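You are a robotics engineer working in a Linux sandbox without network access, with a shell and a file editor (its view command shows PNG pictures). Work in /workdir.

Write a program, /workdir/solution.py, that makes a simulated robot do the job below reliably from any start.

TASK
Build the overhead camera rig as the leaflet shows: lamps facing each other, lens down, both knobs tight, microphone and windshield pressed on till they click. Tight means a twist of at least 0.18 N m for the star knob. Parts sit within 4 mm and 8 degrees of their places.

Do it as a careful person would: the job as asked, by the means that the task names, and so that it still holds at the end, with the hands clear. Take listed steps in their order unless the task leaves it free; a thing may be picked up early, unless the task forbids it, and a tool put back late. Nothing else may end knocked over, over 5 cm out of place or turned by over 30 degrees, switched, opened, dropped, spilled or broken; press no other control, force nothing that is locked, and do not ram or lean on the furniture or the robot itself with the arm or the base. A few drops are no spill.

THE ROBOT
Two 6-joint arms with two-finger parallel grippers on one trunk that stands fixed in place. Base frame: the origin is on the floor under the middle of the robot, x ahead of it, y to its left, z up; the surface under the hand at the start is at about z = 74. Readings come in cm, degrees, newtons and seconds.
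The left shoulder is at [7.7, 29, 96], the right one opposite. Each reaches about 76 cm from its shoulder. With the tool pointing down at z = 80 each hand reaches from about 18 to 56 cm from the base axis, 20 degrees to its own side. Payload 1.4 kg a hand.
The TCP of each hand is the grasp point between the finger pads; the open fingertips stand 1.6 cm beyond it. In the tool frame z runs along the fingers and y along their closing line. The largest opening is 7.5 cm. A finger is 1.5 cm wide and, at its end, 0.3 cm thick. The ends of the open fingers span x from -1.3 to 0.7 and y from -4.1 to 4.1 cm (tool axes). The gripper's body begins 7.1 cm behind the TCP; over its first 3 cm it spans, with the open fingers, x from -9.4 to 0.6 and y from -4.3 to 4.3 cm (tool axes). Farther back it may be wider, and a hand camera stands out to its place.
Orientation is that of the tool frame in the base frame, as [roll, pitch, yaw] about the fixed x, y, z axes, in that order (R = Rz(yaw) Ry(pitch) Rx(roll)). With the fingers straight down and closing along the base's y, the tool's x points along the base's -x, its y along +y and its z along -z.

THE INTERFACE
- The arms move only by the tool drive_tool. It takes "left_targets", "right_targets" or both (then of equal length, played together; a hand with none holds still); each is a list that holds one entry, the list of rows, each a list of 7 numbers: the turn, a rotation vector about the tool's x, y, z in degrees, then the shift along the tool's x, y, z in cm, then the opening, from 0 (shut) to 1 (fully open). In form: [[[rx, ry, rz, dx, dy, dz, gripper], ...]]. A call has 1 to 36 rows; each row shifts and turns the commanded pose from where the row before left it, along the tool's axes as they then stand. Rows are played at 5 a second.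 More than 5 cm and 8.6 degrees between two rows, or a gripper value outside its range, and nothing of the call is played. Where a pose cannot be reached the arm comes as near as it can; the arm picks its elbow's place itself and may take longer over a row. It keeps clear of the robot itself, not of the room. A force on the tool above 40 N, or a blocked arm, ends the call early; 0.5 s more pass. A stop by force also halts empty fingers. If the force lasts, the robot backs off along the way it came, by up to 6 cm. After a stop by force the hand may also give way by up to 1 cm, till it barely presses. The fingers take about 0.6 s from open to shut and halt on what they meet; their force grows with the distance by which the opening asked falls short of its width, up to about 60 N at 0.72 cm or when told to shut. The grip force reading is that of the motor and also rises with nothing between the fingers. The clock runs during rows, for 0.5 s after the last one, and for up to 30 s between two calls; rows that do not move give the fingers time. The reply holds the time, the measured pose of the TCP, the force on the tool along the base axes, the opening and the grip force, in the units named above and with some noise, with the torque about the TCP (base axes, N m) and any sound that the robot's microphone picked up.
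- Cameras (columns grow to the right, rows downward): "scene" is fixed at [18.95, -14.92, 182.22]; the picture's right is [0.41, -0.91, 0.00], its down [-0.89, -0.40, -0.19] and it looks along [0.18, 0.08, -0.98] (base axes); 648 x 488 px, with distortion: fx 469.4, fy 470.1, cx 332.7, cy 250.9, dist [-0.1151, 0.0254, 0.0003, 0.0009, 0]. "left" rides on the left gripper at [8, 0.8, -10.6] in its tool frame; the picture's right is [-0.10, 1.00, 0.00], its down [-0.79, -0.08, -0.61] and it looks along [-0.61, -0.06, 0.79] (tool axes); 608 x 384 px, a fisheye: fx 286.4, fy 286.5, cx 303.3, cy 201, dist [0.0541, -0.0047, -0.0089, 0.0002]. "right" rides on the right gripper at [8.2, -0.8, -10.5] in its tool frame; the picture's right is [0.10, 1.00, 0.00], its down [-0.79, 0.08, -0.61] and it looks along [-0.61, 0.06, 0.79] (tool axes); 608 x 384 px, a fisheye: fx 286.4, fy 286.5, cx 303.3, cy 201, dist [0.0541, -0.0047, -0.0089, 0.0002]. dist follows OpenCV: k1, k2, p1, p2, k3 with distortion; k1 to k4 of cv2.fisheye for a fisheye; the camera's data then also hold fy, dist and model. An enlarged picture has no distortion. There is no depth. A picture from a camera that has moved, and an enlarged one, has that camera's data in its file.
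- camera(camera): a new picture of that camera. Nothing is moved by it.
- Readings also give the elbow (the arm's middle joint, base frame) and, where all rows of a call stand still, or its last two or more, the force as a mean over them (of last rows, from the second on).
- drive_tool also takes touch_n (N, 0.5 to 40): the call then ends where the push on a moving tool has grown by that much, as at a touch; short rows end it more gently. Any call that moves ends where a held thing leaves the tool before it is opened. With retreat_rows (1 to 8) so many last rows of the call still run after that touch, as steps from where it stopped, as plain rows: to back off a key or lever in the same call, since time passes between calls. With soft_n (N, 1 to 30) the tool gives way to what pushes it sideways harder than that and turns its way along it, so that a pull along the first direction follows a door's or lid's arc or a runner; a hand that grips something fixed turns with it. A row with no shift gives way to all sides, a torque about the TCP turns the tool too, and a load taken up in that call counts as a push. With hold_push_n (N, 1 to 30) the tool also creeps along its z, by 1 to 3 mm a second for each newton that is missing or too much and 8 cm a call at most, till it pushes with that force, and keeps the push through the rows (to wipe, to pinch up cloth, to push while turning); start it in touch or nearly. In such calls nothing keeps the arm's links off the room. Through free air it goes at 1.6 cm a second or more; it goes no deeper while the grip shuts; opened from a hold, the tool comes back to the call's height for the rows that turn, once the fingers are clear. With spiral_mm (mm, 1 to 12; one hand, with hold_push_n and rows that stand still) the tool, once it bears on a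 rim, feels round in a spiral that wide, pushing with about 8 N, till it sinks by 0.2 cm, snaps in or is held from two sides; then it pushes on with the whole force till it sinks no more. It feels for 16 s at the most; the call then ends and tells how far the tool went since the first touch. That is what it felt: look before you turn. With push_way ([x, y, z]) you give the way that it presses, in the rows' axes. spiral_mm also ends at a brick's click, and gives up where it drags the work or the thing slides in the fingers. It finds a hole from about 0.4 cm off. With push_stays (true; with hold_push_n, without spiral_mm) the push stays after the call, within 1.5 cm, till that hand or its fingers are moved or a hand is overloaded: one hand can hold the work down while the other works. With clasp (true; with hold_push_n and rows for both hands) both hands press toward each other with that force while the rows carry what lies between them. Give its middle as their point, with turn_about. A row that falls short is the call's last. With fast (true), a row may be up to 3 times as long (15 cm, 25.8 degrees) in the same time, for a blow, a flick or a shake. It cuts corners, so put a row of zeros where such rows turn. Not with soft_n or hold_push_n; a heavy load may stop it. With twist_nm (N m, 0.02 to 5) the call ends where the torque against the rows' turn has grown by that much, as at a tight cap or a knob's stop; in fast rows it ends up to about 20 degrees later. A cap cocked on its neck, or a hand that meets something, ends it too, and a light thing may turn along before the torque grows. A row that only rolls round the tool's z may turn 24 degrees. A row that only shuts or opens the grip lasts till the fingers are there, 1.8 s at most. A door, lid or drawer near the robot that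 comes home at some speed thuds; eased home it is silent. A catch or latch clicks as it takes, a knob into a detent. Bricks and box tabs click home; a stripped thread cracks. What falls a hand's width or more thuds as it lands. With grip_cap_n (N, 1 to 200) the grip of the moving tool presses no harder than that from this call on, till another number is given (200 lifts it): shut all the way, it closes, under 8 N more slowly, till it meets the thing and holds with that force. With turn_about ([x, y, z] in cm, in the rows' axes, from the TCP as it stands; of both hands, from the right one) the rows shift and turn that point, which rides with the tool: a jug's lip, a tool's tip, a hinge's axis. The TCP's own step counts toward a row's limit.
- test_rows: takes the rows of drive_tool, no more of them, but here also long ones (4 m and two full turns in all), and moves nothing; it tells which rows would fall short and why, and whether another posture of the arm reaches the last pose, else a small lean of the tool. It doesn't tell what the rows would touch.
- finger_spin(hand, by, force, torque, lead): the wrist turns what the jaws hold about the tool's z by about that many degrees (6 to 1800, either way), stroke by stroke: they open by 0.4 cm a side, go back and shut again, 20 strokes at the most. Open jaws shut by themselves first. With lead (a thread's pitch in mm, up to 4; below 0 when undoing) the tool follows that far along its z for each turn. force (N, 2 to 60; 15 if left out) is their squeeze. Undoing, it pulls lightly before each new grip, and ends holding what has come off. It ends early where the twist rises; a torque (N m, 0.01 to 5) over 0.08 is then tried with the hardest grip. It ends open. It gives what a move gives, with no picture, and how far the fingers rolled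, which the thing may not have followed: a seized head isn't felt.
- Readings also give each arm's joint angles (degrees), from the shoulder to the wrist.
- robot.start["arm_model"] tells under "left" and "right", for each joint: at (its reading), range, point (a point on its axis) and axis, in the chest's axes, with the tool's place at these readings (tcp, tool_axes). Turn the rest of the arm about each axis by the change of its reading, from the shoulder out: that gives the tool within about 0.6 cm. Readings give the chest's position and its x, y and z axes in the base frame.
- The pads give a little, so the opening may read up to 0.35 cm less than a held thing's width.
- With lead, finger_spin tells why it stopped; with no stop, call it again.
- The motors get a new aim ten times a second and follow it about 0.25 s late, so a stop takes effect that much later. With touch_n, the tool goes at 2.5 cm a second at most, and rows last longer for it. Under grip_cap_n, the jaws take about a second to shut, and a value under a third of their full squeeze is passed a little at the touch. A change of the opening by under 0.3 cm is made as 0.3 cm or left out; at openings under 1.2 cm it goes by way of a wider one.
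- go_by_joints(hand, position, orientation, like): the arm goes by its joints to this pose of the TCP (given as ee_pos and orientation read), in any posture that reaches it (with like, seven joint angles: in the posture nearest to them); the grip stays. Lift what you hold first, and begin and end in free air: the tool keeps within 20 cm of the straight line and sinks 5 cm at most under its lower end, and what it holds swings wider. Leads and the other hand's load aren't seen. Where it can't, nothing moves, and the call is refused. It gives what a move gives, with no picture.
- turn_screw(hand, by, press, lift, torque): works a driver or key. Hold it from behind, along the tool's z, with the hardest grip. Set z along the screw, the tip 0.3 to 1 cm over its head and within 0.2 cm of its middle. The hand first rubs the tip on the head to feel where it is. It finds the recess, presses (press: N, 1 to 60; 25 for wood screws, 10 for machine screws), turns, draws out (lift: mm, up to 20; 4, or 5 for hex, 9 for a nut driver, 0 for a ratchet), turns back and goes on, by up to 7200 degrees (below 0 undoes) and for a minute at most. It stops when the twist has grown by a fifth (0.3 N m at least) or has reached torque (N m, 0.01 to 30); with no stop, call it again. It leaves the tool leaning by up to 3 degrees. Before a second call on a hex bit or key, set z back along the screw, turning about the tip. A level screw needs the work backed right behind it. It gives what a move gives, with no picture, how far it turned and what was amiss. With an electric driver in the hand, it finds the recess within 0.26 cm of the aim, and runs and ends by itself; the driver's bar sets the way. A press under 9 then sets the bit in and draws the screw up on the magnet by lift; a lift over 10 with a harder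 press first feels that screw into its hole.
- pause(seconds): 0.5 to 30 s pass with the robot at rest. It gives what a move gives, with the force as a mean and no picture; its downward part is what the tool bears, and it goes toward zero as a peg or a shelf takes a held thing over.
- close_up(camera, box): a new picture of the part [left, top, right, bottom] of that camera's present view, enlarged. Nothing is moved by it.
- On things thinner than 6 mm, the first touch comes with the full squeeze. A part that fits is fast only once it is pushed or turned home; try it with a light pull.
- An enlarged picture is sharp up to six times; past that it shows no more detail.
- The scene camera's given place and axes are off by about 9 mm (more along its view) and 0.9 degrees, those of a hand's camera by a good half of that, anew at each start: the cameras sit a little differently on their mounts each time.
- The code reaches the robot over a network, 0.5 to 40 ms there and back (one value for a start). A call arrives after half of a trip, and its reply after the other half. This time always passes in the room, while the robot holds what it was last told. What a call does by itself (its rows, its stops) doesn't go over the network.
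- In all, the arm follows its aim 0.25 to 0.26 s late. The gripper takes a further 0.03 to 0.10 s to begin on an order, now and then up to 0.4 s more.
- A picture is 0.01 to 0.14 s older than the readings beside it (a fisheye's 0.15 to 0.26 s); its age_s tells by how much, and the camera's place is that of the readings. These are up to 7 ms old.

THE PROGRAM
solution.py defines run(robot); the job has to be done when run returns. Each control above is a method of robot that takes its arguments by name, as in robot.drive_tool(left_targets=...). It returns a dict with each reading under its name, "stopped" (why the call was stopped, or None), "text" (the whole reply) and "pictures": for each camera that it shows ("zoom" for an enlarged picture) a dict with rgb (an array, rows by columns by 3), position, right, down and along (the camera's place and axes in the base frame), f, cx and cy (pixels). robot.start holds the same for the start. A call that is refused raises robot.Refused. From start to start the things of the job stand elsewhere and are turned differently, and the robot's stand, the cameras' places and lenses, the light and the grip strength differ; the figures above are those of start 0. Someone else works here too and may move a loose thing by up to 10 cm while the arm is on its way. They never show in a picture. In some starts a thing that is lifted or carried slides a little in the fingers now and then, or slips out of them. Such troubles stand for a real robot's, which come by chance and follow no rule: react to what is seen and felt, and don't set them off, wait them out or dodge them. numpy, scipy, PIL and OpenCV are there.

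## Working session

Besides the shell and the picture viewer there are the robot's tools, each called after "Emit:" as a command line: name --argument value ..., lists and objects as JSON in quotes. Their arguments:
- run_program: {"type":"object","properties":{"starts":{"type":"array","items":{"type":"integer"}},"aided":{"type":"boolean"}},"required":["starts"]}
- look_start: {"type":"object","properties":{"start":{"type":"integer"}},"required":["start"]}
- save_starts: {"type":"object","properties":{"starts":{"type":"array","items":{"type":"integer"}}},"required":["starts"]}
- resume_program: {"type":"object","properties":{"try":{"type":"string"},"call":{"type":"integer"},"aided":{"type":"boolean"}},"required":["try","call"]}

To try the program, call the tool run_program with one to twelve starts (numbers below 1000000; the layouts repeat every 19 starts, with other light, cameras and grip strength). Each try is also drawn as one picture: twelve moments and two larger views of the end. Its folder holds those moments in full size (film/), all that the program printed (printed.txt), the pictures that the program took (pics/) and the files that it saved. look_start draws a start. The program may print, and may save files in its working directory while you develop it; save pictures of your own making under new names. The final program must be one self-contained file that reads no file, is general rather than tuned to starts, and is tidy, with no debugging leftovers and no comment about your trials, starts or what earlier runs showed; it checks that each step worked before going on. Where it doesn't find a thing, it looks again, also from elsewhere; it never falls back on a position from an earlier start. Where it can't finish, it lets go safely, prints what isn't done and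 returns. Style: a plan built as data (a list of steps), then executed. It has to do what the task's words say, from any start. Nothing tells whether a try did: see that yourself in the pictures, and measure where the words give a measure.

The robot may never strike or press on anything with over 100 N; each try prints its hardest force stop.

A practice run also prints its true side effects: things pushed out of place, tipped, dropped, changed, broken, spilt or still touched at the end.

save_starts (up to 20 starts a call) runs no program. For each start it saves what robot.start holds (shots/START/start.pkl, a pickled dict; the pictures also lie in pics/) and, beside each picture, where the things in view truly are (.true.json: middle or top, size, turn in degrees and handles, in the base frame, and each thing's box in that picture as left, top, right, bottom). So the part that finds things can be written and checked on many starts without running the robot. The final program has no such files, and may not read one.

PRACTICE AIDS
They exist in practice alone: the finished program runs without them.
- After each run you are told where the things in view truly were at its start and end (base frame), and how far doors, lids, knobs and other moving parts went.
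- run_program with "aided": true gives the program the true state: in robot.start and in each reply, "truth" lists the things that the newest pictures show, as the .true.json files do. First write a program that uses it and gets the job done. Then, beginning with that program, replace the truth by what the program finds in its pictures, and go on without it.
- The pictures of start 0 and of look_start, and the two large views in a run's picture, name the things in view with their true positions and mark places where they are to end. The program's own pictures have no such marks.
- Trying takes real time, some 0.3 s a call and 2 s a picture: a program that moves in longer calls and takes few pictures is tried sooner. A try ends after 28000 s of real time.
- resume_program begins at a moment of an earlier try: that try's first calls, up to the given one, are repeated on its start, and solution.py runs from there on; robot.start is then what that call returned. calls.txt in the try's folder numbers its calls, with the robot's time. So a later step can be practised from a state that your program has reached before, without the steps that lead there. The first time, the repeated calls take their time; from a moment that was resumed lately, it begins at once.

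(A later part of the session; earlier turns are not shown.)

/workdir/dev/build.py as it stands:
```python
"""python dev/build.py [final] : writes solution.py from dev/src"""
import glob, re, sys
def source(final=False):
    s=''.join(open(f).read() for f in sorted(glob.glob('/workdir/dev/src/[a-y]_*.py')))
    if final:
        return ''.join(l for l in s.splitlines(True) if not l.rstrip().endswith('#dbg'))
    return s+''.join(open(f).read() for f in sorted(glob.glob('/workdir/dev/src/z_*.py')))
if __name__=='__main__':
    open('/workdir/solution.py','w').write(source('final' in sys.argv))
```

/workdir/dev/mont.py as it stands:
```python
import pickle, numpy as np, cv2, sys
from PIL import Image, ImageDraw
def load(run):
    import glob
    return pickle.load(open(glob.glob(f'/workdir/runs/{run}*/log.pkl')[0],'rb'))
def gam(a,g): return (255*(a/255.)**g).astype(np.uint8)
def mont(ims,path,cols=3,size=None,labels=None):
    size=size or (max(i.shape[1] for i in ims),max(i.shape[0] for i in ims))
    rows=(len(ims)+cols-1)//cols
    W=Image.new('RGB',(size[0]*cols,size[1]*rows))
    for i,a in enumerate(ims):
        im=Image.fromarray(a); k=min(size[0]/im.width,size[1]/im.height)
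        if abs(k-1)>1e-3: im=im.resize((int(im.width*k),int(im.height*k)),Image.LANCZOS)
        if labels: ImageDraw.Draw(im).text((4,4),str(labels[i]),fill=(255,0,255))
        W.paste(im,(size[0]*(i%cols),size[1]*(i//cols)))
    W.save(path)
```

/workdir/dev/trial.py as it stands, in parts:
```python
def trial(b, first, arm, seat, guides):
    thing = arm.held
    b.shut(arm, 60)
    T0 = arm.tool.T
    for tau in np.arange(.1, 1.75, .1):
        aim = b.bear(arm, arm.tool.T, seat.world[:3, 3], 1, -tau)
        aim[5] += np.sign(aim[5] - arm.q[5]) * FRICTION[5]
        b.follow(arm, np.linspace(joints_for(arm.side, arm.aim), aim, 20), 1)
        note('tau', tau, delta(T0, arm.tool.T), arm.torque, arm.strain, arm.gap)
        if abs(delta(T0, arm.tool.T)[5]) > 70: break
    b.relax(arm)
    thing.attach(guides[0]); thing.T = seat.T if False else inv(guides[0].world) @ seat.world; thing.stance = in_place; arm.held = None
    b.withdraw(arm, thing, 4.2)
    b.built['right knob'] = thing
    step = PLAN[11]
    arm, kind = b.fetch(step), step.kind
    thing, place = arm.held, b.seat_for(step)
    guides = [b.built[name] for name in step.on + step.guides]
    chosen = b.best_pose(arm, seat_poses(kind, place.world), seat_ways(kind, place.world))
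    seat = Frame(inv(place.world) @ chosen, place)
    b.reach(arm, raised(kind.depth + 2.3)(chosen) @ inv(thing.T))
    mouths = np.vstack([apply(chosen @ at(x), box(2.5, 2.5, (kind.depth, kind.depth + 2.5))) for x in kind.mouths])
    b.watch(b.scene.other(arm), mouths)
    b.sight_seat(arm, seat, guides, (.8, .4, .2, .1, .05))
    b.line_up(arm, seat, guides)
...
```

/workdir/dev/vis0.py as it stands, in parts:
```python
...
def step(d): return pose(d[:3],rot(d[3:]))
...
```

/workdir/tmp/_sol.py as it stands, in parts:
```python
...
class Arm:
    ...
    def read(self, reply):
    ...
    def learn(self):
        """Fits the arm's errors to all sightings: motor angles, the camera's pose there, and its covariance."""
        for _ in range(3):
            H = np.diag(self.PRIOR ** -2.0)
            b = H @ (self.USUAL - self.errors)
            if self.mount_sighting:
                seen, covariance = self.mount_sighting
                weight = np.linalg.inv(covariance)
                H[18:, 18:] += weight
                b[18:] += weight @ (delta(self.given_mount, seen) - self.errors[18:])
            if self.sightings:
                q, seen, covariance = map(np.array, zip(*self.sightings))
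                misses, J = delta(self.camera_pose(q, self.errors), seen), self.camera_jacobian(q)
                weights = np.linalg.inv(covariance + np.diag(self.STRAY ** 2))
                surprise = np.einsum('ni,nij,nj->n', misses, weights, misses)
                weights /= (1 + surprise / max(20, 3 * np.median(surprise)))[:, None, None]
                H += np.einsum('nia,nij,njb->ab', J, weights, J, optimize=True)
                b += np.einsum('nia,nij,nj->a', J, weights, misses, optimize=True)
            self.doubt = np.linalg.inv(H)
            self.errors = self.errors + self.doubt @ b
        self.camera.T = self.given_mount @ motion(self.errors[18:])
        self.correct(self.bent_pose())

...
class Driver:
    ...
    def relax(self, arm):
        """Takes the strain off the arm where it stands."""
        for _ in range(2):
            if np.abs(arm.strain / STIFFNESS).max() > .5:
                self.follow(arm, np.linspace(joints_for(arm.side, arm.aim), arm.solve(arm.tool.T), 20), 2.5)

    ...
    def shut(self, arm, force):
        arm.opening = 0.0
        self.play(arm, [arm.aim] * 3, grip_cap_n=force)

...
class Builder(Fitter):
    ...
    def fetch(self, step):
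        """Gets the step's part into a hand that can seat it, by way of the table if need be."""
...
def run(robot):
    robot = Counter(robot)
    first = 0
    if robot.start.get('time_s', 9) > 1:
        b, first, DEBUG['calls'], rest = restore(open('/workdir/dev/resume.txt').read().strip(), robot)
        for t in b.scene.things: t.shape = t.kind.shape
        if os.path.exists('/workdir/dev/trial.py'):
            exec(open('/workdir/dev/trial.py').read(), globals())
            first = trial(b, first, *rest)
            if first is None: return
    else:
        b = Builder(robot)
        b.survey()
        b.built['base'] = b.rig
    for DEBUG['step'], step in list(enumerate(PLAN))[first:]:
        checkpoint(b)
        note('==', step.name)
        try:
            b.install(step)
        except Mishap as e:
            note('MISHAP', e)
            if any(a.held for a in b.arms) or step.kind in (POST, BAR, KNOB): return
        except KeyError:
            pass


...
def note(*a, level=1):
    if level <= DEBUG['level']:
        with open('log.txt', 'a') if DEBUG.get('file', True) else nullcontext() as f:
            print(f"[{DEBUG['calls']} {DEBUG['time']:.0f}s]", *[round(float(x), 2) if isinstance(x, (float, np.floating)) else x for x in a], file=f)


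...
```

Emit:
resume_program --try "021_start43" --call 765

```text
start 43: the program crashed; ended at 857 s after 29 calls; force stops 0; side effects: none; picture: runs/022_start43/film.png
truly, at the start (base frame, cm): square post middle [45.6, 36.6, 83.0], turned -72.0 degrees; video lamp middle [35.3, 37.8, 78.0], turned 88.0 degrees; orange filter middle [49.1, -26.3, 77.5], turned -119.0 degrees; square post middle [47.6, 30.4, 83.0], turned -72.0 degrees; video lamp middle [47.6, -34.4, 78.0], turned -146.0 degrees; blue filter middle [52.3, -20.6, 77.5], turned -119.0 degrees; cross bar middle [25.9, -7.6, 74.5], turned -86.0 degrees; camera cradle middle [27.4, -34.0, 75.2], turned 123.0 degrees; little camera middle [32.3, 27.7, 75.9], turned -84.0 degrees; star knob middle [32.7, 51.6, 75.0], turned -44.0 degrees; star knob middle [54.8, -7.2, 75.0], turned 73.0 degrees; microphone middle [60.7, -1.6, 75.1], turned -88.0 degrees; windshield middle [54.3, -13.2, 75.5], turned -10.0 degrees; filter block middle [50.8, -23.5, 75.1], turned -119.0 degrees; post block middle [46.6, 33.5, 75.4], turned -72.0 degrees; rig base middle [41.5, 4.0, 76.7], turned -90.0 degrees
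truly, at the end (base frame, cm): square post middle [43.3, 17.0, 84.0], turned -90.0 degrees; video lamp middle [35.9, 16.0, 79.6], turned 0.0 degrees; orange filter middle [35.9, 15.2, 82.6], turned -180.0 degrees; square post middle [43.3, -9.0, 84.0], turned 179.0 degrees; video lamp middle [35.9, -8.0, 79.6], turned -180.0 degrees; blue filter middle [35.9, -7.2, 82.6], turned 180.0 degrees; cross bar middle [43.3, 3.9, 91.1], turned -90.0 degrees; camera cradle middle [22.9, -26.4, 75.2], turned 121.0 degrees; little camera middle [32.3, 27.7, 75.9], turned -84.0 degrees; star knob middle [32.7, 51.6, 75.0], turned -44.0 degrees; star knob middle [43.3, -9.0, 92.6], turned 34.0 degrees; microphone middle [60.7, -1.6, 75.1], turned -88.0 degrees; windshield middle [54.3, -13.2, 75.5], turned -10.0 degrees; filter block middle [50.7, -23.5, 75.1], turned -118.0 degrees; post block middle [46.2, 33.5, 75.4], turned -71.0 degrees; rig base middle [41.5, 4.0, 76.7], turned -90.0 degrees
Traceback (most recent call last):
  File "solution.py", line 1907, in run
    first = trial(b, first, *rest)
  File "<string>", line 16, in trial
  File "solution.py", line 1872, in fetch
    self.grasp(thing, leg)
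    ~~~~~~~~~~^^^^^^^^^^^^
  File "solution.py", line 1664, in grasp
    self.confirm(thing)
    ~~~~~~~~~~~~^^^^^^^
  File "solution.py", line 1653, in confirm
    raise Mishap(f'the {thing.kind.name} is no longer where it was')
<run_path>.Mishap: the cradle is no longer where it was
```

```bash
cd /workdir && W=200 dev/lg 022_start43 | head -40
```

```text
[767 824s] tau 0.1 [-0.02 -0.09  0.04  0.03 -0.02  0.38] [-0.16 -0.01  0.02] [0.   0.12 0.   0.   0.   0.05] 2.71
[768 825s] tau 0.2 [-0.03 -0.14  0.06  0.13  0.08  0.95] [-0.2  -0.06  0.1 ] [0.   0.01 0.   0.   0.   0.11] 2.71
[769 826s] tau 0.3 [-0.07 -0.15  0.02  0.24  0.07  1.32] [-0.26 -0.04  0.2 ] [-0.06  0.03  0.12  0.    0.02  0.23] 2.71
[770 827s] tau 0.4 [-0.06 -0.14  0.02  0.32  0.08  1.61] [-0.24 -0.07  0.27] [-0.2   0.05  0.    0.    0.05  0.33] 2.71
[771 828s] tau 0.5 [-0.07 -0.16  0.02  0.51 -0.04  2.17] [-0.29 -0.04  0.31] [-0.29  0.17  0.    0.    0.06  0.38] 2.71
[772 830s] tau 0.6 [-0.1  -0.15  0.02  0.79  0.04  3.03] [-0.32 -0.11  0.34] [-0.4   0.    0.33  0.    0.08  0.41] 2.71
[773 831s] tau 0.7 [-0.11 -0.16  0.04  1.26  0.03  4.35] [-0.32 -0.04  0.37] [-0.57  0.    0.07  0.    0.08  0.42] 2.71
[774 832s] tau 0.8 [-0.1  -0.17  0.03  1.77 -0.11  6.14] [-0.36 -0.03  0.36] [-0.61  0.17  0.    0.    0.11  0.44] 2.71
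[775 833s] tau 0.9 [-0.08 -0.19  0.05  2.4  -0.14  8.22] [-0.39 -0.03  0.36] [-0.73  0.    0.03  0.    0.12  0.48] 2.71
[776 834s] tau 1.0 [-0.09 -0.19  0.05  3.11 -0.22 10.87] [-0.41 -0.07  0.43] [-0.81  0.    0.16  0.    0.13  0.48] 2.71
[777 835s] tau 1.1 [-0.1  -0.2   0.05  3.97 -0.29 13.61] [-0.43  0.02  0.51] [-0.95  0.    0.18 -0.01  0.14  0.54] 2.71
[778 837s] tau 1.2 [-0.07 -0.21  0.05  4.78 -0.47 16.43] [-0.54  0.09  0.54] [-1.06  0.08  0.    0.    0.16  0.61] 2.71
[779 838s] tau 1.3 [-0.05 -0.2   0.02  5.63 -0.68 19.35] [-0.6   0.14  0.58] [-1.26  0.13  0.    0.    0.17  0.68] 2.71
[780 839s] tau 1.4 [-0.06 -0.2   0.03  6.44 -0.78 22.28] [-0.81  0.19  0.62] [-1.26  0.    0.16 -0.02  0.2   0.78] 2.71
[781 841s] tau 1.5 [-0.02 -0.23 -0.    7.42 -1.02 25.48] [-0.9   0.29  0.65] [-1.43  0.18  0.   -0.01  0.19  0.81] 2.71
[782 842s] tau 1.6 [ 0.01 -0.23 -0.    8.17 -1.24 28.39] [-1.    0.39  0.75] [-1.48  0.05  0.   -0.01  0.24  0.96] 2.71
[783 843s] tau 1.7 [ 0.05 -0.19 -0.01  8.99 -1.53 31.4 ] [-1.01  0.49  0.79] [-1.74  0.14  0.    0.    0.23  1.03] 2.71
[787 850s]    lookout right 384 1.29 1.0 23.19
[789 853s]    locate right 0.0 [ 0.  0.  0.  0. -0.  0.]
[790 853s]    measure cradle [0.92 0.  ] moved [0.   0.09 0.   0.08 0.03 0.8 ] right [ 0.    0.03  0.01 -0.21  0.07  0.03]
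[790 853s]    leg right 7.37 width 4.9 lean 10.01 10.0 hold [0.07 0.   2.96] via [24. -2. 74.]
[793 857s]    locate right 0.76 [-0.11  0.07 -0.02 -0.21 -0.28 -0.23]
[794 857s]    measure cradle [0.01 0.52] moved [ 0.48  0.22 -0.   -0.   -0.   -0.57] right [-0.02  0.01 -0.01 -0.03 -0.04 -0.02]
```

```bash
cd /workdir && cat dev/src/e_find.py
```

```text
# ---------------------------------------------------------------------------- finding things

# Ranges of log brightness, log red/green and log blue/green, each relative to the table's.
CLASSES = {
    'table': ((-.9, .5), (-.07, .07), (-.07, .07)), 'black': ((-4, -.7), (.05, .45), (-.2, .35)),
    'pale': ((-.6, 2), (.1, .33), (-.1, .25)), 'pink': ((-.4, 1), (.42, .8), (-.12, .15)),
    'red': ((-2, 0), (.75, 3), (-.4, .4)), 'yellow': ((-1, 1), (.2, .6), (-3, -.6)),
    'wood': ((-1.3, .4), (.25, .85), (-.9, -.13)), 'blue': ((-2, 1), (-2, .35), (.26, 3))}
CELL = .5
FLOOR_PLAN = np.arange(15, 85, CELL), np.arange(-72, 66, CELL)


def hidden(view, arms):
    """A mask of the pixels in which the robot may be in the way."""
    pixels = grid(*[np.arange(0, n, 4) + 1.5 for n in view.lens.size[::-1]])[..., ::-1]
    camera, own = view.camera.world, view.lens.rays(pixels.reshape(-1, 2))
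    rays = own @ camera[:3, :3].T
    mask = (cast(view.hand, camera[:3, 3], rays)[3] >= 0) | (own[:, 2] < .52)
    for arm in arms:
        if arm is not view.arm:
            centres, radii = arm.bulk()[:, :3] - camera[:3, 3], arm.bulk()[:, 3]
            mask |= ((centres ** 2).sum(1) - np.maximum(rays @ centres.T, 0) ** 2 < radii ** 2).any(1)
    mask = ndimage.binary_dilation(mask.reshape(pixels.shape[:2]))
    return cv2.resize(mask.astype(np.float32), tuple(view.lens.size.tolist()))


def classify(view, arms):
    """An image with one channel for each colour class and a last one that tells where the room is seen."""
    seen = hidden(view, arms) < .1
    rgb = cv2.GaussianBlur(view.rgb, (0, 0), .7) + 8
    features = np.log(np.dstack([rgb.mean(2), rgb[..., 0] / rgb[..., 1], rgb[..., 2] / rgb[..., 1]]))
    spots = view.pixels(grid(np.arange(28, 62), np.arange(-50, 50), [TABLE]).reshape(-1, 3))
    spots = spots[view.lens.shows(spots) & (sample(seen.astype(np.float32), spots) > .5)]
    tints = sample(features, spots)
    like = length(tints[::10, None, 1:] - tints[:, 1:]) < .05
    features -= np.median(tints[like[like.sum(1).argmax()]], axis=0)
    masks = [cv2.inRange(features, *np.transpose(ranges)) > 0 for ranges in CLASSES.values()]
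    return (np.dstack([*masks, seen]) & seen[..., None]).astype(np.uint8) * 255


def spot_rig(view):
    """Where a wide view alone puts the rig, going by its pink mat; None if it is not seen well."""
    count, labels, stats, _ = cv2.connectedComponentsWithStats(view.classes[..., list(CLASSES).index('pink')].copy())
    if count < 2:
        return None
    pixels = np.argwhere(labels == 1 + stats[1:, cv2.CC_STAT_AREA].argmax())[:, ::-1]
    eye, rays = view.camera.world[:3, 3], view.lens.rays(pixels) @ view.camera.world[:3, :3].T
    points = eye + rays * (TABLE + 1.66 - eye[2]) / np.minimum(rays[:, 2:], -.1)
    middle, (width, depth), yaw = cv2.minAreaRect(points[:, :2].astype(np.float32))
    yaw = (yaw + 90 * (width > depth) + 90) % 180 - 90
    best, support = None, .55
    for nudge in (0, 6, -6):
        rig = Thing(BASE, at(*middle, TABLE) @ rz(yaw + nudge) @ at(.57))
        result = fit([view], [rig], [], {rig: spread(rig, 3, 5)}, (2.5, 1.6, 1, .6, .4, .25, .15))
        if result.support[rig] > support:
            best, support = rig.T, result.support[rig]
    return best


class Evidence:
    """For each cell of the space above the table: the share of the wide views that show each colour class there."""

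    def __init__(self, views):
        self.views = views
        self.cells = grid(*FLOOR_PLAN, TABLE + CELL * np.arange(18)).astype(np.float32)
        self.taken = np.zeros(self.cells.shape[:3], bool)
        votes = 0
        for view in views:
            pixels = view.pixels(self.cells)
            weight = view.lens.shows(pixels) / length(self.cells - view.camera.world[:3, 3]) ** 2
            votes = votes + sample(view.classes, pixels) * weight.astype(np.float32)[..., None]
        self.share = dict(zip(CLASSES, np.moveaxis(votes[..., :-1] / (votes[..., -1:] + .005), -1, 0)))

    def take(self, thing):
        """Marks the cells that a known thing accounts for."""
        near = length(self.cells - thing.middle) < thing.shape.radius + 1
        self.taken[near] |= thing.shape.distance(apply(inv(thing.world), self.cells[near])) < .6

    def best_views(self, point, count=7):
        """The nearest of the views that show a point."""
        def shown(view):
            pixel = view.pixels(point[None])
            return view.lens.shows(pixel, 8)[0] and sample(view.classes, pixel)[0, -1] > 127
        return sorted(filter(shown, self.views), key=lambda view: length(view.camera.world[:3, 3] - point))[:count]

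    def guesses(self, kind, count=4):
        """Places where the cells within a thing would have its colours and those around it the table's.

        Gives a score and the likely poses for each of the best places."""
        pad, (nx, ny) = int(kind.shape.radius / CELL) + 5, self.cells.shape[:2]
        inner = sum(self.share[name] for name in kind.colours).clip(0, 1) * ~self.taken
        outer = np.maximum((2 * self.share['table']).clip(0, 1), .7 * self.taken)
        inner, outer = [np.pad(np.moveaxis(a, 2, 0), [(0, 0), (pad, pad), (pad, pad)]) for a in (inner, outer)]

        def mean(layers, points):
            cells = np.round(points / CELL).astype(int) + [pad, pad, 0]
            return sum(layers[k, i:i + nx, j:j + ny] for i, j, k in cells) / len(cells)

        scores, yaws, random = [], [], np.random.default_rng(0)
        for rest in kind.rests:
            corners = apply(rest, kind.shape.bounds)
            low, high = corners.min(0) - [1.5, 1.5, 0], np.minimum(corners.max(0) + 1.5, [99, 99, 8.5])
            points = random.uniform(low, high, (6000, 3))
            distance = kind.shape.outside(apply(inv(rest), points))
            within, around = points[distance < -.1][:90], points[(distance > .8) & (distance < 1.5)][:60]
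            turns = np.arange(0, 360 / kind.folds if abs(rest[2, 2]) > .99 else 360, min(20, 45 / kind.shape.radius))
            stack = [mean(inner, apply(rz(a), within)) * mean(outer, apply(rz(a), around)) for a in turns]
            scores.append(np.max(stack, 0).ravel())
            yaws.append(turns[np.argmax(stack, 0)].ravel())
        scores, spots = np.array(scores), self.cells[:, :, 0].reshape(-1, 3)
        for _ in range(count):
            near = length(spots - spots[scores.max(0).argmax()]) < 3
            best = (scores * near).argmax(1)
            yield scores.max(), [pose(spots[i]) @ rz(yaw[i] + flip) @ rest
                                 for i, score, yaw, rest in zip(best, scores, yaws, kind.rests)
                                 if score[i] > .8 * scores.max()
                                 for flip in (0, 180) if not flip or kind.folds % 2 or abs(rest[2, 2]) < .99]
            scores[:, near] = 0

    def clutter(self):
        """The height of whatever else stands in each column of cells, and where the table is bare."""
        clear = self.share['table'] > .15
        bare = clear[..., 0] | ndimage.binary_dilation(self.taken.any(2), iterations=4)
        bare = ~ndimage.binary_opening(~bare, np.ones((2, 2)))
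        on_table = np.maximum.accumulate(ndimage.binary_opening(bare, np.ones((5, 5))), axis=0)
        things = on_table & ~bare
        height = np.where(clear.any(2), CELL * clear.argmax(2), 14.0) * things
        labels = ndimage.label(height > 9)[0]
        leaflet = (labels > 0) & (np.bincount(labels.ravel())[labels] > 150 / CELL ** 2)
        height[leaflet] = np.minimum(1.5 + 2.1 * CELL * np.cumsum(leaflet, axis=0), 35)[leaflet]
        height[:, ~on_table.any(0)] = 99
        return height, bare & on_table


def best_fit(views, things, others, priors, reaches, poses):
    """Fits with the first thing starting from each of several poses, and keeps the best outcome.

    Gives that fit, and the other poses that did nearly as well."""
    thing, starts, trials = things[0], {frame: frame.T for frame in priors}, []
    for thing.T in poses:
        for frame, T in starts.items():
            frame.T = T
        result = fit(views, things, others, {**priors, thing: thing.stance(thing)}, reaches)
        trials.append((result.support[thing], result, {frame: frame.T for frame in (thing, *priors)}))
    note('      trials', np.array([trial[0] for trial in trials]), level=3 + (len(poses) < 2))  #dbg
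    trials.sort(key=lambda trial: -trial[0])
    support, result, ends = trials[0]
    for frame, T in ends.items():
        frame.T = T
    return result, [ends[thing] for other, _, ends in trials[1:] if other > .7 * support]
```

```bash
cd /workdir && cat dev/src/f_plan.py
```

```text
# ---------------------------------------------------------------------------------- planning

PEDESTAL = Shape(black=[box((-10, 16.5), 96, (78, 86.3))] + twice([lathe((6.5, 86), (6.5, 101), sides=8)], 6, 30))
CELLS = np.arange(0, 100.0), np.arange(-85, 85.0), np.arange(0, 50.0) + TABLE
APPROACH = 4.5      # the hand comes in and leaves along its fingers from at least this far
SPARE = 1.8         # the fingers open this much wider than a part to take it
RELEASE = 1.0       # and this much to let it go
LIFT = 3.0          # a part is lifted straight up at least this far
HOVER = 0.8         # and lined up this far above its seat's mouth
STOPOVER_COST = 1.5
MARGIN = 2.5        # on its way an arm keeps this far from everything
SWEEP = np.array([.7, .7, .55, .45, .35, .2])   # about how far the hand sweeps per degree of each joint


def apart(balls, bulk):
    """Roughly, the least distance between each set of balls and an arm's bulk."""
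    balls = balls[..., ::3, None, :]
    return (length(balls[..., :3] - bulk[:, :3]) - balls[..., 3] - bulk[:, 3]).min((-1, -2))


class Scene:
    """All that the arms have to keep clear of."""

    def __init__(self, arms):
        self.arms, self.things = arms, []
        self.clutter = grid(*CELLS)[..., 2] - TABLE - 17
        self.free_table = np.zeros(self.clutter.shape[:2], bool)

    def furnish(self, height, bare):
        """Takes in the clutter's heights and the bare table, both given on the floor plan."""
        cells = np.moveaxis((grid(*CELLS[:2]) - [axis[0] for axis in FLOOR_PLAN]) / CELL, -1, 0)
        height = ndimage.map_coordinates(ndimage.maximum_filter(height, 2), cells, order=0, mode='nearest')
        self.clutter = ndimage.distance_transform_edt(CELLS[2] - TABLE >= height[..., None]) - .5
        self.free_table = ndimage.map_coordinates(bare, cells, order=0)

    def distance(self, points, ignore=(), within=5.0):
        """The distance from points to the nearest fixed or loose thing, where it is less than `within`."""
        cell = (points - [axis[0] for axis in CELLS]).T
        nearest = ndimage.map_coordinates(self.clutter, cell, order=1, mode='nearest')
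        shapes = [(t.world, t.shape) for t in self.things if not any(t.rides_on(other) for other in ignore)]
        for T, shape in shapes + [(np.eye(4), PEDESTAL)]:
            corners = apply(T, shape.bounds)
            low, high = corners.min(0), corners.max(0)
            near = True
            for axis in range(3):
                near = near & (np.abs(points[:, axis] - (low + high)[axis] / 2) < (high - low)[axis] / 2 + within)
            if near.any():
                nearest[near] = np.minimum(nearest[near], shape.distance(apply(inv(T), points[near])))
        return nearest

    def other(self, arm):
        return self.arms[self.arms[0] is arm]

    def clearance(self, arm, q, gap, ignore=(), load=None, other_arm=True):
        """The least distance between the arm and anything else, for each set of joint angles (3 cm at most)."""
        balls = arm.balls(q, gap, load)
        points, radii = balls[..., :3].reshape(-1, 3), balls[..., 3].ravel()
        nearest = np.minimum(self.distance(points, [*ignore, arm.tool], radii + 3), points[:, 2] - TABLE) - radii
        nearest = nearest.reshape(balls.shape[:-1]).min(-1)
        return np.minimum(nearest, np.minimum(apart(balls, self.other(arm).bulk()) - 2, 3) if other_arm else 3)

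    def rate(self, arm, T, gap, ways, ignore):
        """The cost of working at each tool pose in T; infinite where it can't be done.

        `ways` lead from T to further poses that have to be free as well. The other arm will make room."""
        lean = angle_between(T[:, :3, 2], -UP)
        slant = np.abs(90 - angle_between(T[:, :3, 1], UP))
        cost = np.where((lean < 100) & (slant < 16), lean / 60 + slant / 6, np.inf)
        gap = np.minimum(np.broadcast_to(gap, cost.shape), FULL_GAP)
        room, clear = np.full(len(T), 90.0), np.full(len(T), 3.0)
        stations = [T] + [way(T) for way in ways]

        def room_at(poses, gaps):
            return self.clearance(arm, arm.solve(poses), gaps, ignore, other_arm=False)

        for poses in stations:
            live = np.isfinite(cost)
            room[live] = np.minimum(room[live], arm.slack(arm.solve(poses[live])))
            cost[room < 2] = np.inf
        for poses in stations:
            live = np.flatnonzero(np.isfinite(cost))
            for some in np.array_split(live, len(live) // 1500 + 1) if len(live) else ():
                clear[some] = np.minimum(clear[some], room_at(poses[some], gap[some]))
            cost[clear < .08] = np.inf
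        return cost + 8 / np.maximum(room, 1) + .3 / np.maximum(clear, .01)


def backed(distance):
    return lambda T: T @ at(z=-distance)


def raised(height):
    return lambda T: at(z=height) @ T


def standoff(shape, holds, gap):
    """How far the open hand has to back off from each hold of a shape to be well clear of it."""
    distances = APPROACH + 1.5 * np.arange(5)
    balls = finger_balls(np.minimum(gap, FULL_GAP))
    clear = [(shape.distance(apply(backed(d)(holds), balls[..., :3])) - balls[..., 3]).min(-1) > 1.2 for d in distances[:-1]]
    return distances[np.argmax(clear + [np.ones_like(clear[0])], axis=0)]


def ways_out(shape, holds, gap, count):
    """The ways by which `count` tool poses, which repeat these holds of a shape, are reached and left."""
    distance = np.resize(standoff(shape, holds, gap), count)
    return [backed(distance / 2), backed(distance)]


def swung(axis, angle):
    """Turns poses about the z axis of the frame `axis`."""
    return lambda T: axis @ rz(angle) @ inv(axis) @ T


@dataclass
class Options:
    """For each hold of a part: what it costs one arm at one place, and the tool's pose for it."""
    cost: np.ndarray
    tool: np.ndarray


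def rate_holds(scene, arm, thing, poses, ways, spare, chosen=slice(None), extra=0.0):
    """Rates the (chosen) holds of a thing at the best of several like poses, which may cost extra."""
    G, width, _ = [a[chosen] for a in thing.kind.holds]
    T = combine(poses, G)
    ways = ways + ways_out(thing.shape, G, width + spare, len(T))
    cost = scene.rate(arm, T, np.tile(width, len(poses)) + spare, ways, [thing]).reshape(len(poses), -1)
    cost += np.reshape(extra, (-1, 1))
    return Options(cost.min(0), T.reshape(len(poses), -1, 4, 4)[cost.argmin(0), np.arange(len(G))])


def rate_picks(scene, arm, thing, askew=False):
    """Rates the holds of a thing where it lies; if `askew`, also those that swing it round as the fingers shut."""
    poses, extra = thing.world @ thing.kind.symmetries, 0.0
    if askew:
        middle = pose(thing.middle)
        if thing.parent is None:
            turns = [(rz(a), abs(a) / 4) for a in (0, 10, -10, 20, -20)]
        else:
            turns = [(rz(0), 0)] + [(turn(axis, a), 2) for axis in range(3) for a in (5, -5)]
        extra = np.repeat([cost for _, cost in turns], len(poses))
        poses = combine([middle @ R @ inv(middle) for R, _ in turns], poses)
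    return rate_holds(scene, arm, thing, poses, [raised(LIFT)], SPARE, extra=extra)


def seat_poses(kind, seat):
    return seat @ (rz(np.arange(0, 360, 15)) if kind is KNOB else kind.symmetries)


def seat_ways(kind, seat):
    """Where else the hand has to get with a part at its seat: above it, and round with a knob."""
    return [raised(kind.depth + HOVER)] + [swung(seat, -a) for a in (30, 60) if kind is KNOB]


def rate_seats(scene, arm, thing, seat):
    return rate_holds(scene, arm, thing, seat_poses(thing.kind, seat), seat_ways(thing.kind, seat), RELEASE)


def free_spots(scene, thing, count=9):
    """Places on the table or on the rig's mat with room for a thing, spread over where the arms work well."""
    rig = next(t for t in scene.things if t.kind is BASE)
    spots = grid(np.arange(22, 56, 2), np.arange(-48, 49, 2), [TABLE]).reshape(-1, 3)
    spots = np.vstack([spots, apply(rig.world, [-.6, 0, 1.66])])
    size = thing.shape.radius
    ring = apply(rz(np.arange(0, 360, 30)), [size + 1.5, 0, 0])
    cells = np.round((spots[:, None] + ring)[..., :2] - [CELLS[0][0], CELLS[1][0]]).astype(int)
    on_table = scene.free_table[cells[..., 0], cells[..., 1]].all(1)
    room = scene.distance(spots + .8 * UP, [thing], 12) - size
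    room[-1] = scene.distance(spots[-1:] + 2 * UP, [thing, rig], 12)[0] - size if size < 4.5 else 0
    from_arm = np.hypot(spots[:, 0] - 6, np.abs(spots[:, 1]) - 30)
    merit = np.where(on_table & (room > 2), np.minimum(room, 7) - np.abs(from_arm - 35) / 4, -np.inf)
    chosen = []
    while len(chosen) < count and np.isfinite(merit.max()):
        chosen.append(spots[merit.argmax()])
        merit[length(spots - chosen[-1]) < 9] = -np.inf
    return chosen


def stopovers(scene, thing):
    """Poses in which a thing can be set down to be taken anew."""
    kind = thing.kind
    rests = [R for R in kind.rests if R is kind.rests[0] or R[2, 2] > .99] if kind.squeeze > 30 else []
    poses = []
    for spot in free_spots(scene, thing):
        for R in rests:
            period = 360 / kind.folds if R[2, 2] > .99 else 360
            poses += [pose(spot) @ rz(yaw) @ R for yaw in np.arange(0, period, 30)]
    return poses


def shortlist(cost, count=24):
    """The indices of a spread of the cheaper finite costs."""
    order = np.argsort(cost)[:np.isfinite(cost).sum()]
    return order[np.unique((np.linspace(0, 1, count) ** 2 * (len(order) - 1)).astype(int))] if len(order) else order


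def cheapest_at(scene, thing, poses, costs, spare):
    """For each pose of a thing: the least of the given costs per arm and hold plus the cost of using it there."""
    best = np.full(len(poses), np.inf), [None] * len(poses)
    for arm, cost in costs.items():
        chosen = shortlist(cost)
        if not len(chosen):
            continue
        G, width, _ = [a[chosen] for a in thing.kind.holds]
        turns = thing.kind.symmetries[::3 if thing.kind.round else 1]
        T = combine(combine(poses, turns), G)
        ways = [raised(LIFT), ways_out(thing.shape, G, width + spare, len(T))[1]]
        total = scene.rate(arm, T, np.resize(width, len(T)) + spare, ways, [thing])
        total = total.reshape(len(poses), len(turns), -1).min(1) + cost[chosen]
        for i in np.flatnonzero(total.min(1) < best[0]):
            best[0][i], best[1][i] = total[i].min(), (arm, chosen[total[i].argmin()])
    return best


@dataclass
class Leg:
    """One carry: the arm, its hold of the part, where it takes it, and a stopover unless it ends in the seat."""
    cost: float
    arm: Arm = None
    hold: np.ndarray = None
    width: float = 0
    pick: np.ndarray = None
    stopover: np.ndarray = None


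def plan_carry(scene, thing, seat, by_then=nullcontext, direct=True):
    """The first leg of the best way to bring a thing to its seat. `by_then` gives the scene for the last leg."""
    G, width, hold_cost = thing.kind.holds
    with by_then():
        seats = {arm: rate_seats(scene, arm, thing, seat).cost + hold_cost for arm in scene.arms}
    best = Leg(np.inf)
    for askew in (False, True):
        picks = {arm: rate_picks(scene, arm, thing, askew) for arm in scene.arms}
        for arm in scene.arms if direct else ():
            total = picks[arm].cost + seats[arm]
            i = total.argmin()
            if total[i] < best.cost:
                best = Leg(total[i], arm, G[i], width[i], picks[arm].tool[i])
        least = min(p.cost.min() for p in picks.values()) + min(c.min() for c in seats.values())
        poses = stopovers(scene, thing) if least + STOPOVER_COST + 2 < best.cost else []
        if poses:
            there, how = cheapest_at(scene, thing, poses, {a: picks[a].cost + hold_cost for a in picks}, RELEASE)
            poses, how, there = zip(*[row for row in zip(poses, how, there) if row[1]]) if any(how) else ([], [], [])
        if poses:
            with by_then():
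                total = there + cheapest_at(scene, thing, poses, seats, SPARE)[0] + STOPOVER_COST
            k = total.argmin()
            if total[k] < best.cost:
                arm, i = how[k]
                best = Leg(total[k], arm, G[i], width[i], picks[arm].tool[i], poses[k])
        if np.isfinite(best.cost) and (best.cost < least + 12):
            break
    return best


def plan_path(scene, arm, goal):
    """Joint angles to pass through on the way to `goal`: the shortest free way in a random road map."""
    ends = np.array([arm.q, goal])
    room = scene.clearance(arm, ends, arm.gap, load=arm.held)

    def free(q):
        away = length((q[:, None] - ends) * SWEEP)
        needed = np.minimum((room - .15 + away / 6).min(1), MARGIN)
        return scene.clearance(arm, q, arm.gap, load=arm.held) >= needed

    def passable(a, b):
        return free(np.linspace(a, b, int(length((b - a) * SWEEP) / 1.2) + 2)).all()

    if passable(*ends):
        return ends
    poses, random = arm.true_pose(ends), np.random.default_rng(0)
    escapes = [raised(up)(backed(back)(poses)) for up in (0, 3, 7, 13, 20) for back in (0, 5, 10) if up or back]
    for count in (60, 400):
        nodes = ends[0] + random.uniform(-.1, 1.1, (count, 6)) * (ends[1] - ends[0])
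        nodes += random.normal([0, -20, 0, 0, 0, 0], np.array([8, 15, 15, 20, 10, 10]) * (count / 60) ** .4, (count, 6))
        nodes = np.vstack([arm.solve(np.vstack(escapes)), nodes])
        nodes = nodes[arm.slack(nodes) > 3]
        nodes = np.vstack([ends, nodes[free(nodes)]])
        cost, tried = length((nodes[:, None] - nodes) * SWEEP) ** 1.1 + 4, set()
        while len(tried) < 4 * count:
            total, previous = dijkstra(cost, indices=1, return_predecessors=True)
            if np.isinf(total[0]):
                break
            route = [0]
            while route[-1] != 1:
                route.append(previous[route[-1]])
            for a, b in zip(route, route[1:]):
                if (a, b) not in tried:
                    tried.add((a, b))
                    if not passable(nodes[a], nodes[b]):
                        cost[a, b] = cost[b, a] = 0
                        break
            else:
                return nodes[route]
    raise Mishap('there is no free way for the arm')


def plan_lookout(scene, arm, points):
    """Joint angles from which the arm's camera has a good view of some points, well away from the other arm."""
    other, spot = scene.other(arm), points.mean(0)
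    q = np.random.default_rng(0).uniform([-35, -30, 50, -10, 50, -80], [70, 50, 135, 82, 130, 80], (30000, 6))
    q = np.vstack([arm.q, q])
    cameras = arm.camera_pose(q, arm.errors)
    off_centre = arm.lens.project(apply(inv(cameras), spot)) - arm.lens.centre + [0, 95]
    sight = cameras[:, :3, 3] - spot
    merit = 30 / np.maximum(length(sight), 22) - length((q - arm.q) * SWEEP) / 250
    if length(other.tool.T[:3, 3] - spot) < 20:
        merit *= .3 + length(np.cross(unit(sight), unit(other.camera.world[:3, 3] - spot)))
    fitting = np.flatnonzero((np.abs(off_centre) < [160, 45]).all(1) & (cameras[:, 2, 3] > TABLE + 16))
    balls = arm.balls(q[fitting], arm.gap)
    low = (balls[..., 2] - balls[..., 3]).min(1) < TABLE + 11
    fitting = fitting[~low & (apart(balls, other.bulk()) > 7) & (arm.slack(q[fitting]) > 5)]
    fitting = fitting[np.argsort(-merit[fitting])[:600]]
    fitting = fitting[scene.clearance(arm, q[fitting], arm.gap) > 2.9]
    if not len(fitting):
        return None
    eyes = cameras[fitting, None, :3, 3]
    lines = points + np.linspace(.1, .95, 30)[:, None, None, None] * (eyes - points)
    blocked = (scene.distance(lines.reshape(-1, 3), [other.tool], 1) < 0).reshape(lines.shape[:-1]).any(0)
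    blocked |= screened(eyes, points, np.vstack([other.balls(other.q, other.gap), other.screen()]))
    merit = merit[fitting] * (1.05 - blocked.mean(1)) ** 2
    note('   lookout', arm.name, len(fitting), merit.max(), 1 - blocked.mean(1)[merit.argmax()], length(sight[fitting[merit.argmax()]]), level=2)  #dbg
    return q[fitting[merit.argmax()]]
```

```bash
cd /workdir && cat dev/src/d_lens.py; cat dev/lib.py | head -40
```

```text
# ------------------------------------------------------------------------------------ vision

class Lens:
    """The projection of a picture: fisheye, or pinhole for an enlarged one."""

    def __init__(self, picture):
        axes = np.array([picture['right'], picture['down'], picture['along']]).T
        self.given_pose = pose(picture['position'], Rotation.from_matrix(axes).as_matrix())
        self.focal = np.array([picture['f'], picture.get('fy', picture['f'])])
        self.centre = np.array([picture['cx'], picture['cy']])
        self.size = np.array(picture['rgb'].shape[1::-1])
        self.fisheye = np.r_[picture['dist'][::-1], 1] if picture.get('model') == 'fisheye' else None

    def project(self, points):
        if self.fisheye is None:
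            return points[..., :2] / np.maximum(points[..., 2:], 1e-3) * self.focal + self.centre
        off_axis = np.minimum(np.arctan2(length(points[..., :2]), points[..., 2]), 1.5)[..., None]
        return unit(points[..., :2]) * off_axis * np.polyval(self.fisheye, off_axis ** 2) * self.focal + self.centre

    def rays(self, pixels):
        flat = (pixels - self.centre) / self.focal
        if self.fisheye is None:
            return unit(np.concatenate([flat, np.ones_like(flat[..., :1])], -1))
        off_axis = radius = length(flat)[..., None]
        for _ in range(6):
            off_axis = radius / np.polyval(self.fisheye, off_axis ** 2)
        return np.concatenate([unit(flat) * np.sin(off_axis), np.cos(off_axis)], -1)

    def shows(self, pixels, border=0):
        return ((pixels >= border) & (pixels <= self.size - 1 - border)).all(-1)


MIX = np.array([[1 / 3, 1 / 3, 1 / 3], [1.5, -1.5, 0], [-.5, -.5, 1]], np.float32)
TINTS = np.array([colour or [np.nan] * 3 for colour in COLOURS.values()]) @ MIX.T


def sample(image, pixels):
    """The image's values at an array of pixel positions."""
    flat = np.asarray(pixels, np.float32).reshape(-1, 2)
    padded = np.resize(flat, (len(flat) // 512 + 1, 512, 2))
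    values = cv2.remap(image, padded, None, cv2.INTER_LINEAR, borderMode=cv2.BORDER_REPLICATE)
    return values.reshape(-1, *image.shape[2:])[:len(flat)].reshape(pixels.shape[:-1] + image.shape[2:])


def cast(frames, origin, rays):
    """Distance, normal, material and index of the shaped frame that each ray meets first."""
    distance, normal = np.full(len(rays), np.inf), np.zeros((len(rays), 3))
    material, index = np.zeros(len(rays), int), np.full(len(rays), -1)
    for i, frame in enumerate(frames):
        T = frame.world
        centre = apply(T, frame.shape.middle) - origin
        near = np.flatnonzero(centre @ centre - np.maximum(rays @ centre, 0) ** 2 < frame.shape.radius ** 2)
        if len(near):
            t, n, m = frame.shape.cast(apply(inv(T), origin), rays[near] @ T[:3, :3])
            first = t < distance[near]
            near = near[first]
            distance[near], normal[near], material[near], index[near] = t[first], n[first] @ T[:3, :3].T, m[first], i
    return distance, normal, material, index


def screened(eye, points, balls):
    """Whether any of the balls lies between the eye and each point."""
    rays, centres = points - eye, balls[:, :3] - eye[..., None, :]
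    along = ((centres * rays[..., None, :]).sum(-1) / (rays ** 2).sum(-1)[..., None]).clip(0, 1)
    return (length(centres - along[..., None] * rays[..., None, :]) < balls[:, 3]).any(-1)


@dataclass
class Edges:
    """Points on the visible edges of one thing in one view."""
    view: object
    thing: Frame
    points: np.ndarray      # in the thing's frame
    pixels: np.ndarray
    normals: np.ndarray
    contrast: np.ndarray    # the expected step in colour along each normal; zero where unknown
    scale: float            # pixels per cm

    def match(self, reach):
        """Finds each point's edge in the picture within `reach` cm, favouring a shift that all agree on."""
        R = int(np.clip(reach * self.scale, 3, 70))
        steps, along = np.arange(-R, R + 1), self.normals[:, ::-1] * [1, -1]
        lines = self.pixels[:, None] + np.arange(-R - 1, R + 2)[:, None] * self.normals[:, None]
        profile = sum(sample(self.view.features, lines + a * along[:, None]) for a in (-2, 0, 2)) / 3
        slope = (profile[:, 2:] - profile[:, :-2]) / (profile[..., :1].mean(1, keepdims=True) + 20)
        expected = length(self.contrast)[:, None]
        response = np.where(expected > 0, (slope * unit(self.contrast)[:, None]).sum(2), length(slope))
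        strength = np.clip((response - .02) / (.06 + .1 * expected), 0, 1) * np.where(expected > 0, 1, .6)
        rows, centre, width = np.arange(len(lines)), 0, R
        if R > 6:
            width = max(R // 3, 3)
            shifts = grid(*[np.linspace(-.75 * R, .75 * R, 19)] * 2).reshape(-1, 2)
            offsets = np.clip(np.round(shifts @ self.normals.T), -R, R).astype(int)
            blurred = ndimage.uniform_filter1d(ndimage.maximum_filter1d(strength, width), width)
            votes = blurred[rows, offsets + R].mean(1) * (1 - .15 * (length(shifts) / R) ** 2)
            centre = offsets[votes.argmax(), :, None]
        peak = response == ndimage.maximum_filter1d(response, 3)
        peak[:, [0, -1]] = False
        merit = peak * (strength + .3 * response) * np.exp(-((steps - centre) / width) ** 2)
        j = merit.argmax(1).clip(1, 2 * R - 1)
        before, top, after = response[rows, j - 1], response[rows, j], response[rows, j + 1]
        offset = steps[j] + np.clip(.5 * (before - after) / np.minimum(before - 2 * top + after, -1e-6), -.5, .5)
        self.found = self.pixels + offset[:, None] * self.normals
        self.weight = strength[rows, j] * peak[rows, j]
        self.noise, self.width = .45 + .012 * self.scale, width

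    def misses(self):
        return ((self.found - self.view.pixels(apply(self.thing.world, self.points))) * self.normals).sum(1)

    def hits(self):
        return (np.minimum(3 * self.weight, 1) * (np.abs(self.misses()) < 2.2 * self.noise)).sum()

    def jacobian(self, frames):
        points = apply(self.thing.world, self.points)
        moved = self.view.pixels(points + 1e-3 * np.eye(3)[:, None]) - self.view.pixels(points)
        gradient = (moved * self.normals).sum(2).T * 1e3
        J = np.zeros((len(points), len(frames), 6))
        for i, frame in enumerate(frames):
            sign = self.thing.rides_on(frame) - self.view.camera.rides_on(frame)
            if sign:
                T = frame.world
                local = gradient @ T[:3, :3]
                J[:, i] = sign * np.c_[local, np.radians(np.cross(apply(inv(T), points), local))]
        return J.reshape(len(points), -1)


class View:
    """One picture, with the frame of the camera that took it and the balls that fill the other arm."""

    def __init__(self, picture, arm, screen):
        self.screen = screen
        self.lens, self.rgb = Lens(picture), picture['rgb'].astype(np.float32)
        self.features = cv2.GaussianBlur(self.rgb, (0, 0), .8) @ MIX.T
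        self.arm, self.q, self.camera, self.hand = arm, arm.q, arm.camera, [arm.fingers, arm.palm]

    def freeze(self):
        """Leaves the view where it was taken, so that it stays true when the arm moves on."""
        camera = Frame(self.camera.world)
        self.hand = [Frame(inv(camera.T) @ part.world, camera, part.shape) for part in self.hand]
        self.camera = camera
        return self

    def pixels(self, points):
        return self.lens.project(apply(inv(self.camera.world), points))

    def edges(self, thing, others, spacing=5):
        shape, T, eye = thing.shape, thing.world, self.camera.world[:3, 3]
        scale = self.lens.focal[0] / length(apply(T, shape.middle) - eye)
        facing = ((apply(inv(T), eye) - shape.corners[shape.edges[:, 0]])[:, None] * shape.normals).sum(2) > 0
        ends = apply(T, shape.corners)[shape.edges[(facing[:, 0] != facing[:, 1]) | (shape.crease & facing.all(1))]]
        spans = length(unit(ends[:, 0] - eye) - unit(ends[:, 1] - eye)) * self.lens.focal[0]
        counts = (spans / max(spacing, scale / 6) + np.arange(len(ends)) * .618 % 1).astype(int)
        edge = np.repeat(np.arange(len(ends)), counts)
        share = (np.arange(len(edge)) - (np.cumsum(counts) - counts)[edge] + .5) / counts[edge]
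        tangents = (ends[:, 1] - ends[:, 0])[edge]
        points = ends[edge, 0] + tangents * share[:, None]
        inside = self.lens.shows(self.pixels(points), 4) & ~screened(eye, points, self.screen)
        points, tangents = points[inside], unit(tangents[inside])
        across = unit(np.cross(points - eye, tangents))
        frames = list(dict.fromkeys([thing, *others, *self.hand]))
        (d1, n1, m1, _), (d2, n2, m2, _) = [cast(frames, eye, unit(points + a * across - eye)) for a in (.004, -.004)]
        seen = (np.maximum(d1, d2) > length(points - eye) - .05) & (
            (m1 != m2) | ((n1 * n2).sum(1) < .85) | (np.abs(np.minimum(d1, 1e3) - np.minimum(d2, 1e3)) > .25))
        if seen.sum() < 4:
            return None
        points, tangents, across, a, b = points[seen], tangents[seen], across[seen], TINTS[m1[seen]], TINTS[m2[seen]]
        pixels = self.pixels(points)
        normals = unit(self.pixels(points + .01 * tangents) - pixels)[:, ::-1] * [1, -1]
        normals *= np.sign(((self.pixels(points + .01 * across) - pixels) * normals).sum(1))[:, None]
        contrast = np.nan_to_num((a - b) / ((a + b)[:, :1] / 2 + 20))
        contrast[length(contrast) < .3] = 0
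        return Edges(self, thing, apply(inv(T), points), pixels, normals, contrast, scale)


def spread(frame, shift, turning, axes=np.eye(4)):
    """A covariance of a frame's pose in its own axes, from standard deviations along the given axes."""
    R = np.kron(np.eye(2), frame.world[:3, :3].T @ axes[:3, :3])
    return R @ np.diag(np.r_[np.broadcast_to(shift, 3), np.broadcast_to(turning, 3)] ** 2.0) @ R.T


def on_table(frame, shift=1.0, yaw=12.0):
    return spread(frame, (shift, shift, .02), (.2, .2, yaw))


def in_slot(frame):
    return spread(frame, (.15, .15, .05), (2, 2, 3))


def in_hand(frame):
    """The pads fix a part along their closing line; it can slide and swivel between them."""
    return spread(frame, (.4, .08, .4), (2, 8, 2), frame.parent.world)


def in_seat(frame):
    return spread(frame, .3, 4)


def in_place(frame):
    return spread(frame, .03, .5)


@dataclass
class Fit:
    support: dict       # per thing: the share of its edges that the pictures bear out
    clearest: dict      # the same in the one picture that shows it best
    information: dict   # per frame: what the pictures alone tell about it

    def covariance(self, frame):
        return np.linalg.inv(self.information[frame] + 1e-3 * np.eye(6))


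def fit(views, things, others, priors, reaches=(.5, .2, .08, .05)):
    """Moves the frames in `priors` (frame: covariance) till the things' edges lie on those in the pictures."""
    frames = list(priors)
    starts = [frame.T for frame in frames]
    prior = linalg.block_diag(*[np.linalg.inv(priors[frame]) for frame in frames])
    for reach in reaches:
        found = [e for view in views for thing in things if (e := view.edges(thing, [*things, *others]))]
        for edges in found:
            edges.match(reach)
        for relax in (.5, .3, .2, .12):
            H, b = np.zeros_like(prior), np.zeros(len(prior))
            for edges in found:
                misses, J = edges.misses(), edges.jacobian(frames)
                tolerance = max(relax * edges.width, 1.5 * edges.noise)
                if relax == .5:
                    tolerance += np.median(np.abs(misses))
                weight = edges.weight / (1 + (misses / tolerance) ** 2) ** 2 / edges.noise ** 2
                weight *= min(1, 50 / len(misses))
                H, b = H + J.T @ (J * weight[:, None]), b + J.T @ (misses * weight)
            drift = np.concatenate([delta(start, frame.T) for start, frame in zip(starts, frames)])
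            for frame, step in zip(frames, np.linalg.solve(H + prior, b - prior @ drift).reshape(-1, 6)):
                frame.T = frame.T @ motion(step)
    support, clearest = {}, {}
    for thing in things:
        hits, counts = np.array([(0, 0)] + [(e.hits(), len(e.points)) for e in found if e.thing is thing]).T
        support[thing], clearest[thing] = hits.sum() / (counts.sum() + 5), (hits / (counts + 15)).max()
    return Fit(support, clearest, {frame: H[6 * i:6 * i + 6, 6 * i:6 * i + 6] for i, frame in enumerate(frames)})
import sys, pickle, time, json
sys.path[:0]=['/workdir/dev','/workdir/tmp']
from build import source
open('/workdir/tmp/_sol.py','w').write(source())
exec(compile(source(),'/workdir/tmp/_sol.py','exec'))
exec(open('/workdir/dev/mont.py').read())
from truth import truth
np.set_printoptions(precision=2,suppress=True,linewidth=190)
def start(s): return pickle.load(open(f'/workdir/shots/{s}/start.pkl','rb'))
KINDS={'square post':POST,'video lamp':LAMP,'orange filter':ORANGE_FILTER,'blue filter':BLUE_FILTER,'cross bar':BAR,'camera cradle':CRADLE,'little camera':CAMERA,'star knob':KNOB,'microphone':MICROPHONE,'windshield':WINDSHIELD,'rig base':BASE,'filter block':FILTER_BLOCK,'post block':POST_BLOCK}
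BASES={5:(41.5,4),11:(51.5,-6),16:(46.5,-6)}
def true_thing(t):
    k=KINDS[t['name']]; c=t['centre']; y=t['yaw']
    if k is MICROPHONE and t['tilt']>45: T=at(c[0],c[1],TABLE)@rz(y+177)@k.rests[0]
    elif k is WINDSHIELD and t['tilt']>45: T=at(c[0],c[1],TABLE)@rz(y)@k.rests[0]
    else: T=at(c[0],c[1],t['foot_top_z'][0])@rz(y+{LAMP:180,BASE:90}.get(k,0))
    return Thing(k,T)
def true_things(s):
    th=[true_thing(t) for t in truth(s) if t['name'] in KINDS]
    if not any(t.kind is BASE for t in th): th.append(Thing(BASE,at(*BASES[s%19],TABLE)))
    if not any(t.kind is POST_BLOCK for t in th):
        P=[t.T for t in th if t.kind is POST]; T=P[0].copy(); T[:3,3]=(P[0][:3,3]+P[1][:3,3])/2-[0,0,.6]; th.append(Thing(POST_BLOCK,T))
    if not any(t.kind is FILTER_BLOCK for t in th):
        P=[t.T for t in th if t.kind in(BLUE_FILTER,ORANGE_FILTER)]; T=P[0].copy(); T[:3,3]=(P[0][:3,3]+P[1][:3,3])/2-[0,0,.6]; th.append(Thing(FILTER_BLOCK,T))
    return th
exec(open('/workdir/dev/shapefit.py').read())
def start_view(s,n):
    C={**pickle.load(open('/workdir/tmp/camsa.pkl','rb')),**pickle.load(open('/workdir/tmp/camsb.pkl','rb'))}
    st=start(s); a=Arm(n,st); a.camera.T=C[s,n][2]; v=View(st['pictures'][n],a).freeze(); v.camera.T=C[s,n][0]; v.good=C[s,n][1]
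    return v
DEBUG['file']=False
import glob
def got(run,name,i=-1): return restore(sorted(glob.glob(f'/workdir/runs/{run}/{name}_*.pkl'),key=lambda p:int(p.split('_')[-1][:-4]))[i])
```

```bash
cd /workdir && python - <<'E'
s=open('dev/trial.py').read()
a=s.index("    b.shut(arm, 60)"); c=s.index("    b.relax(arm)")
s=s[:a]+s[c:]
s=s.replace("""    arm, kind = b.fetch(step), step.kind
""","""    for _ in range(3):
        try:
            arm, kind = b.fetch(step), step.kind
            break
        except Mishap as e:
            note('MISHAP', e)
""")
open('dev/trial.py','w').write(s)
E
python dev/build.py
```

```text
(no output)
```

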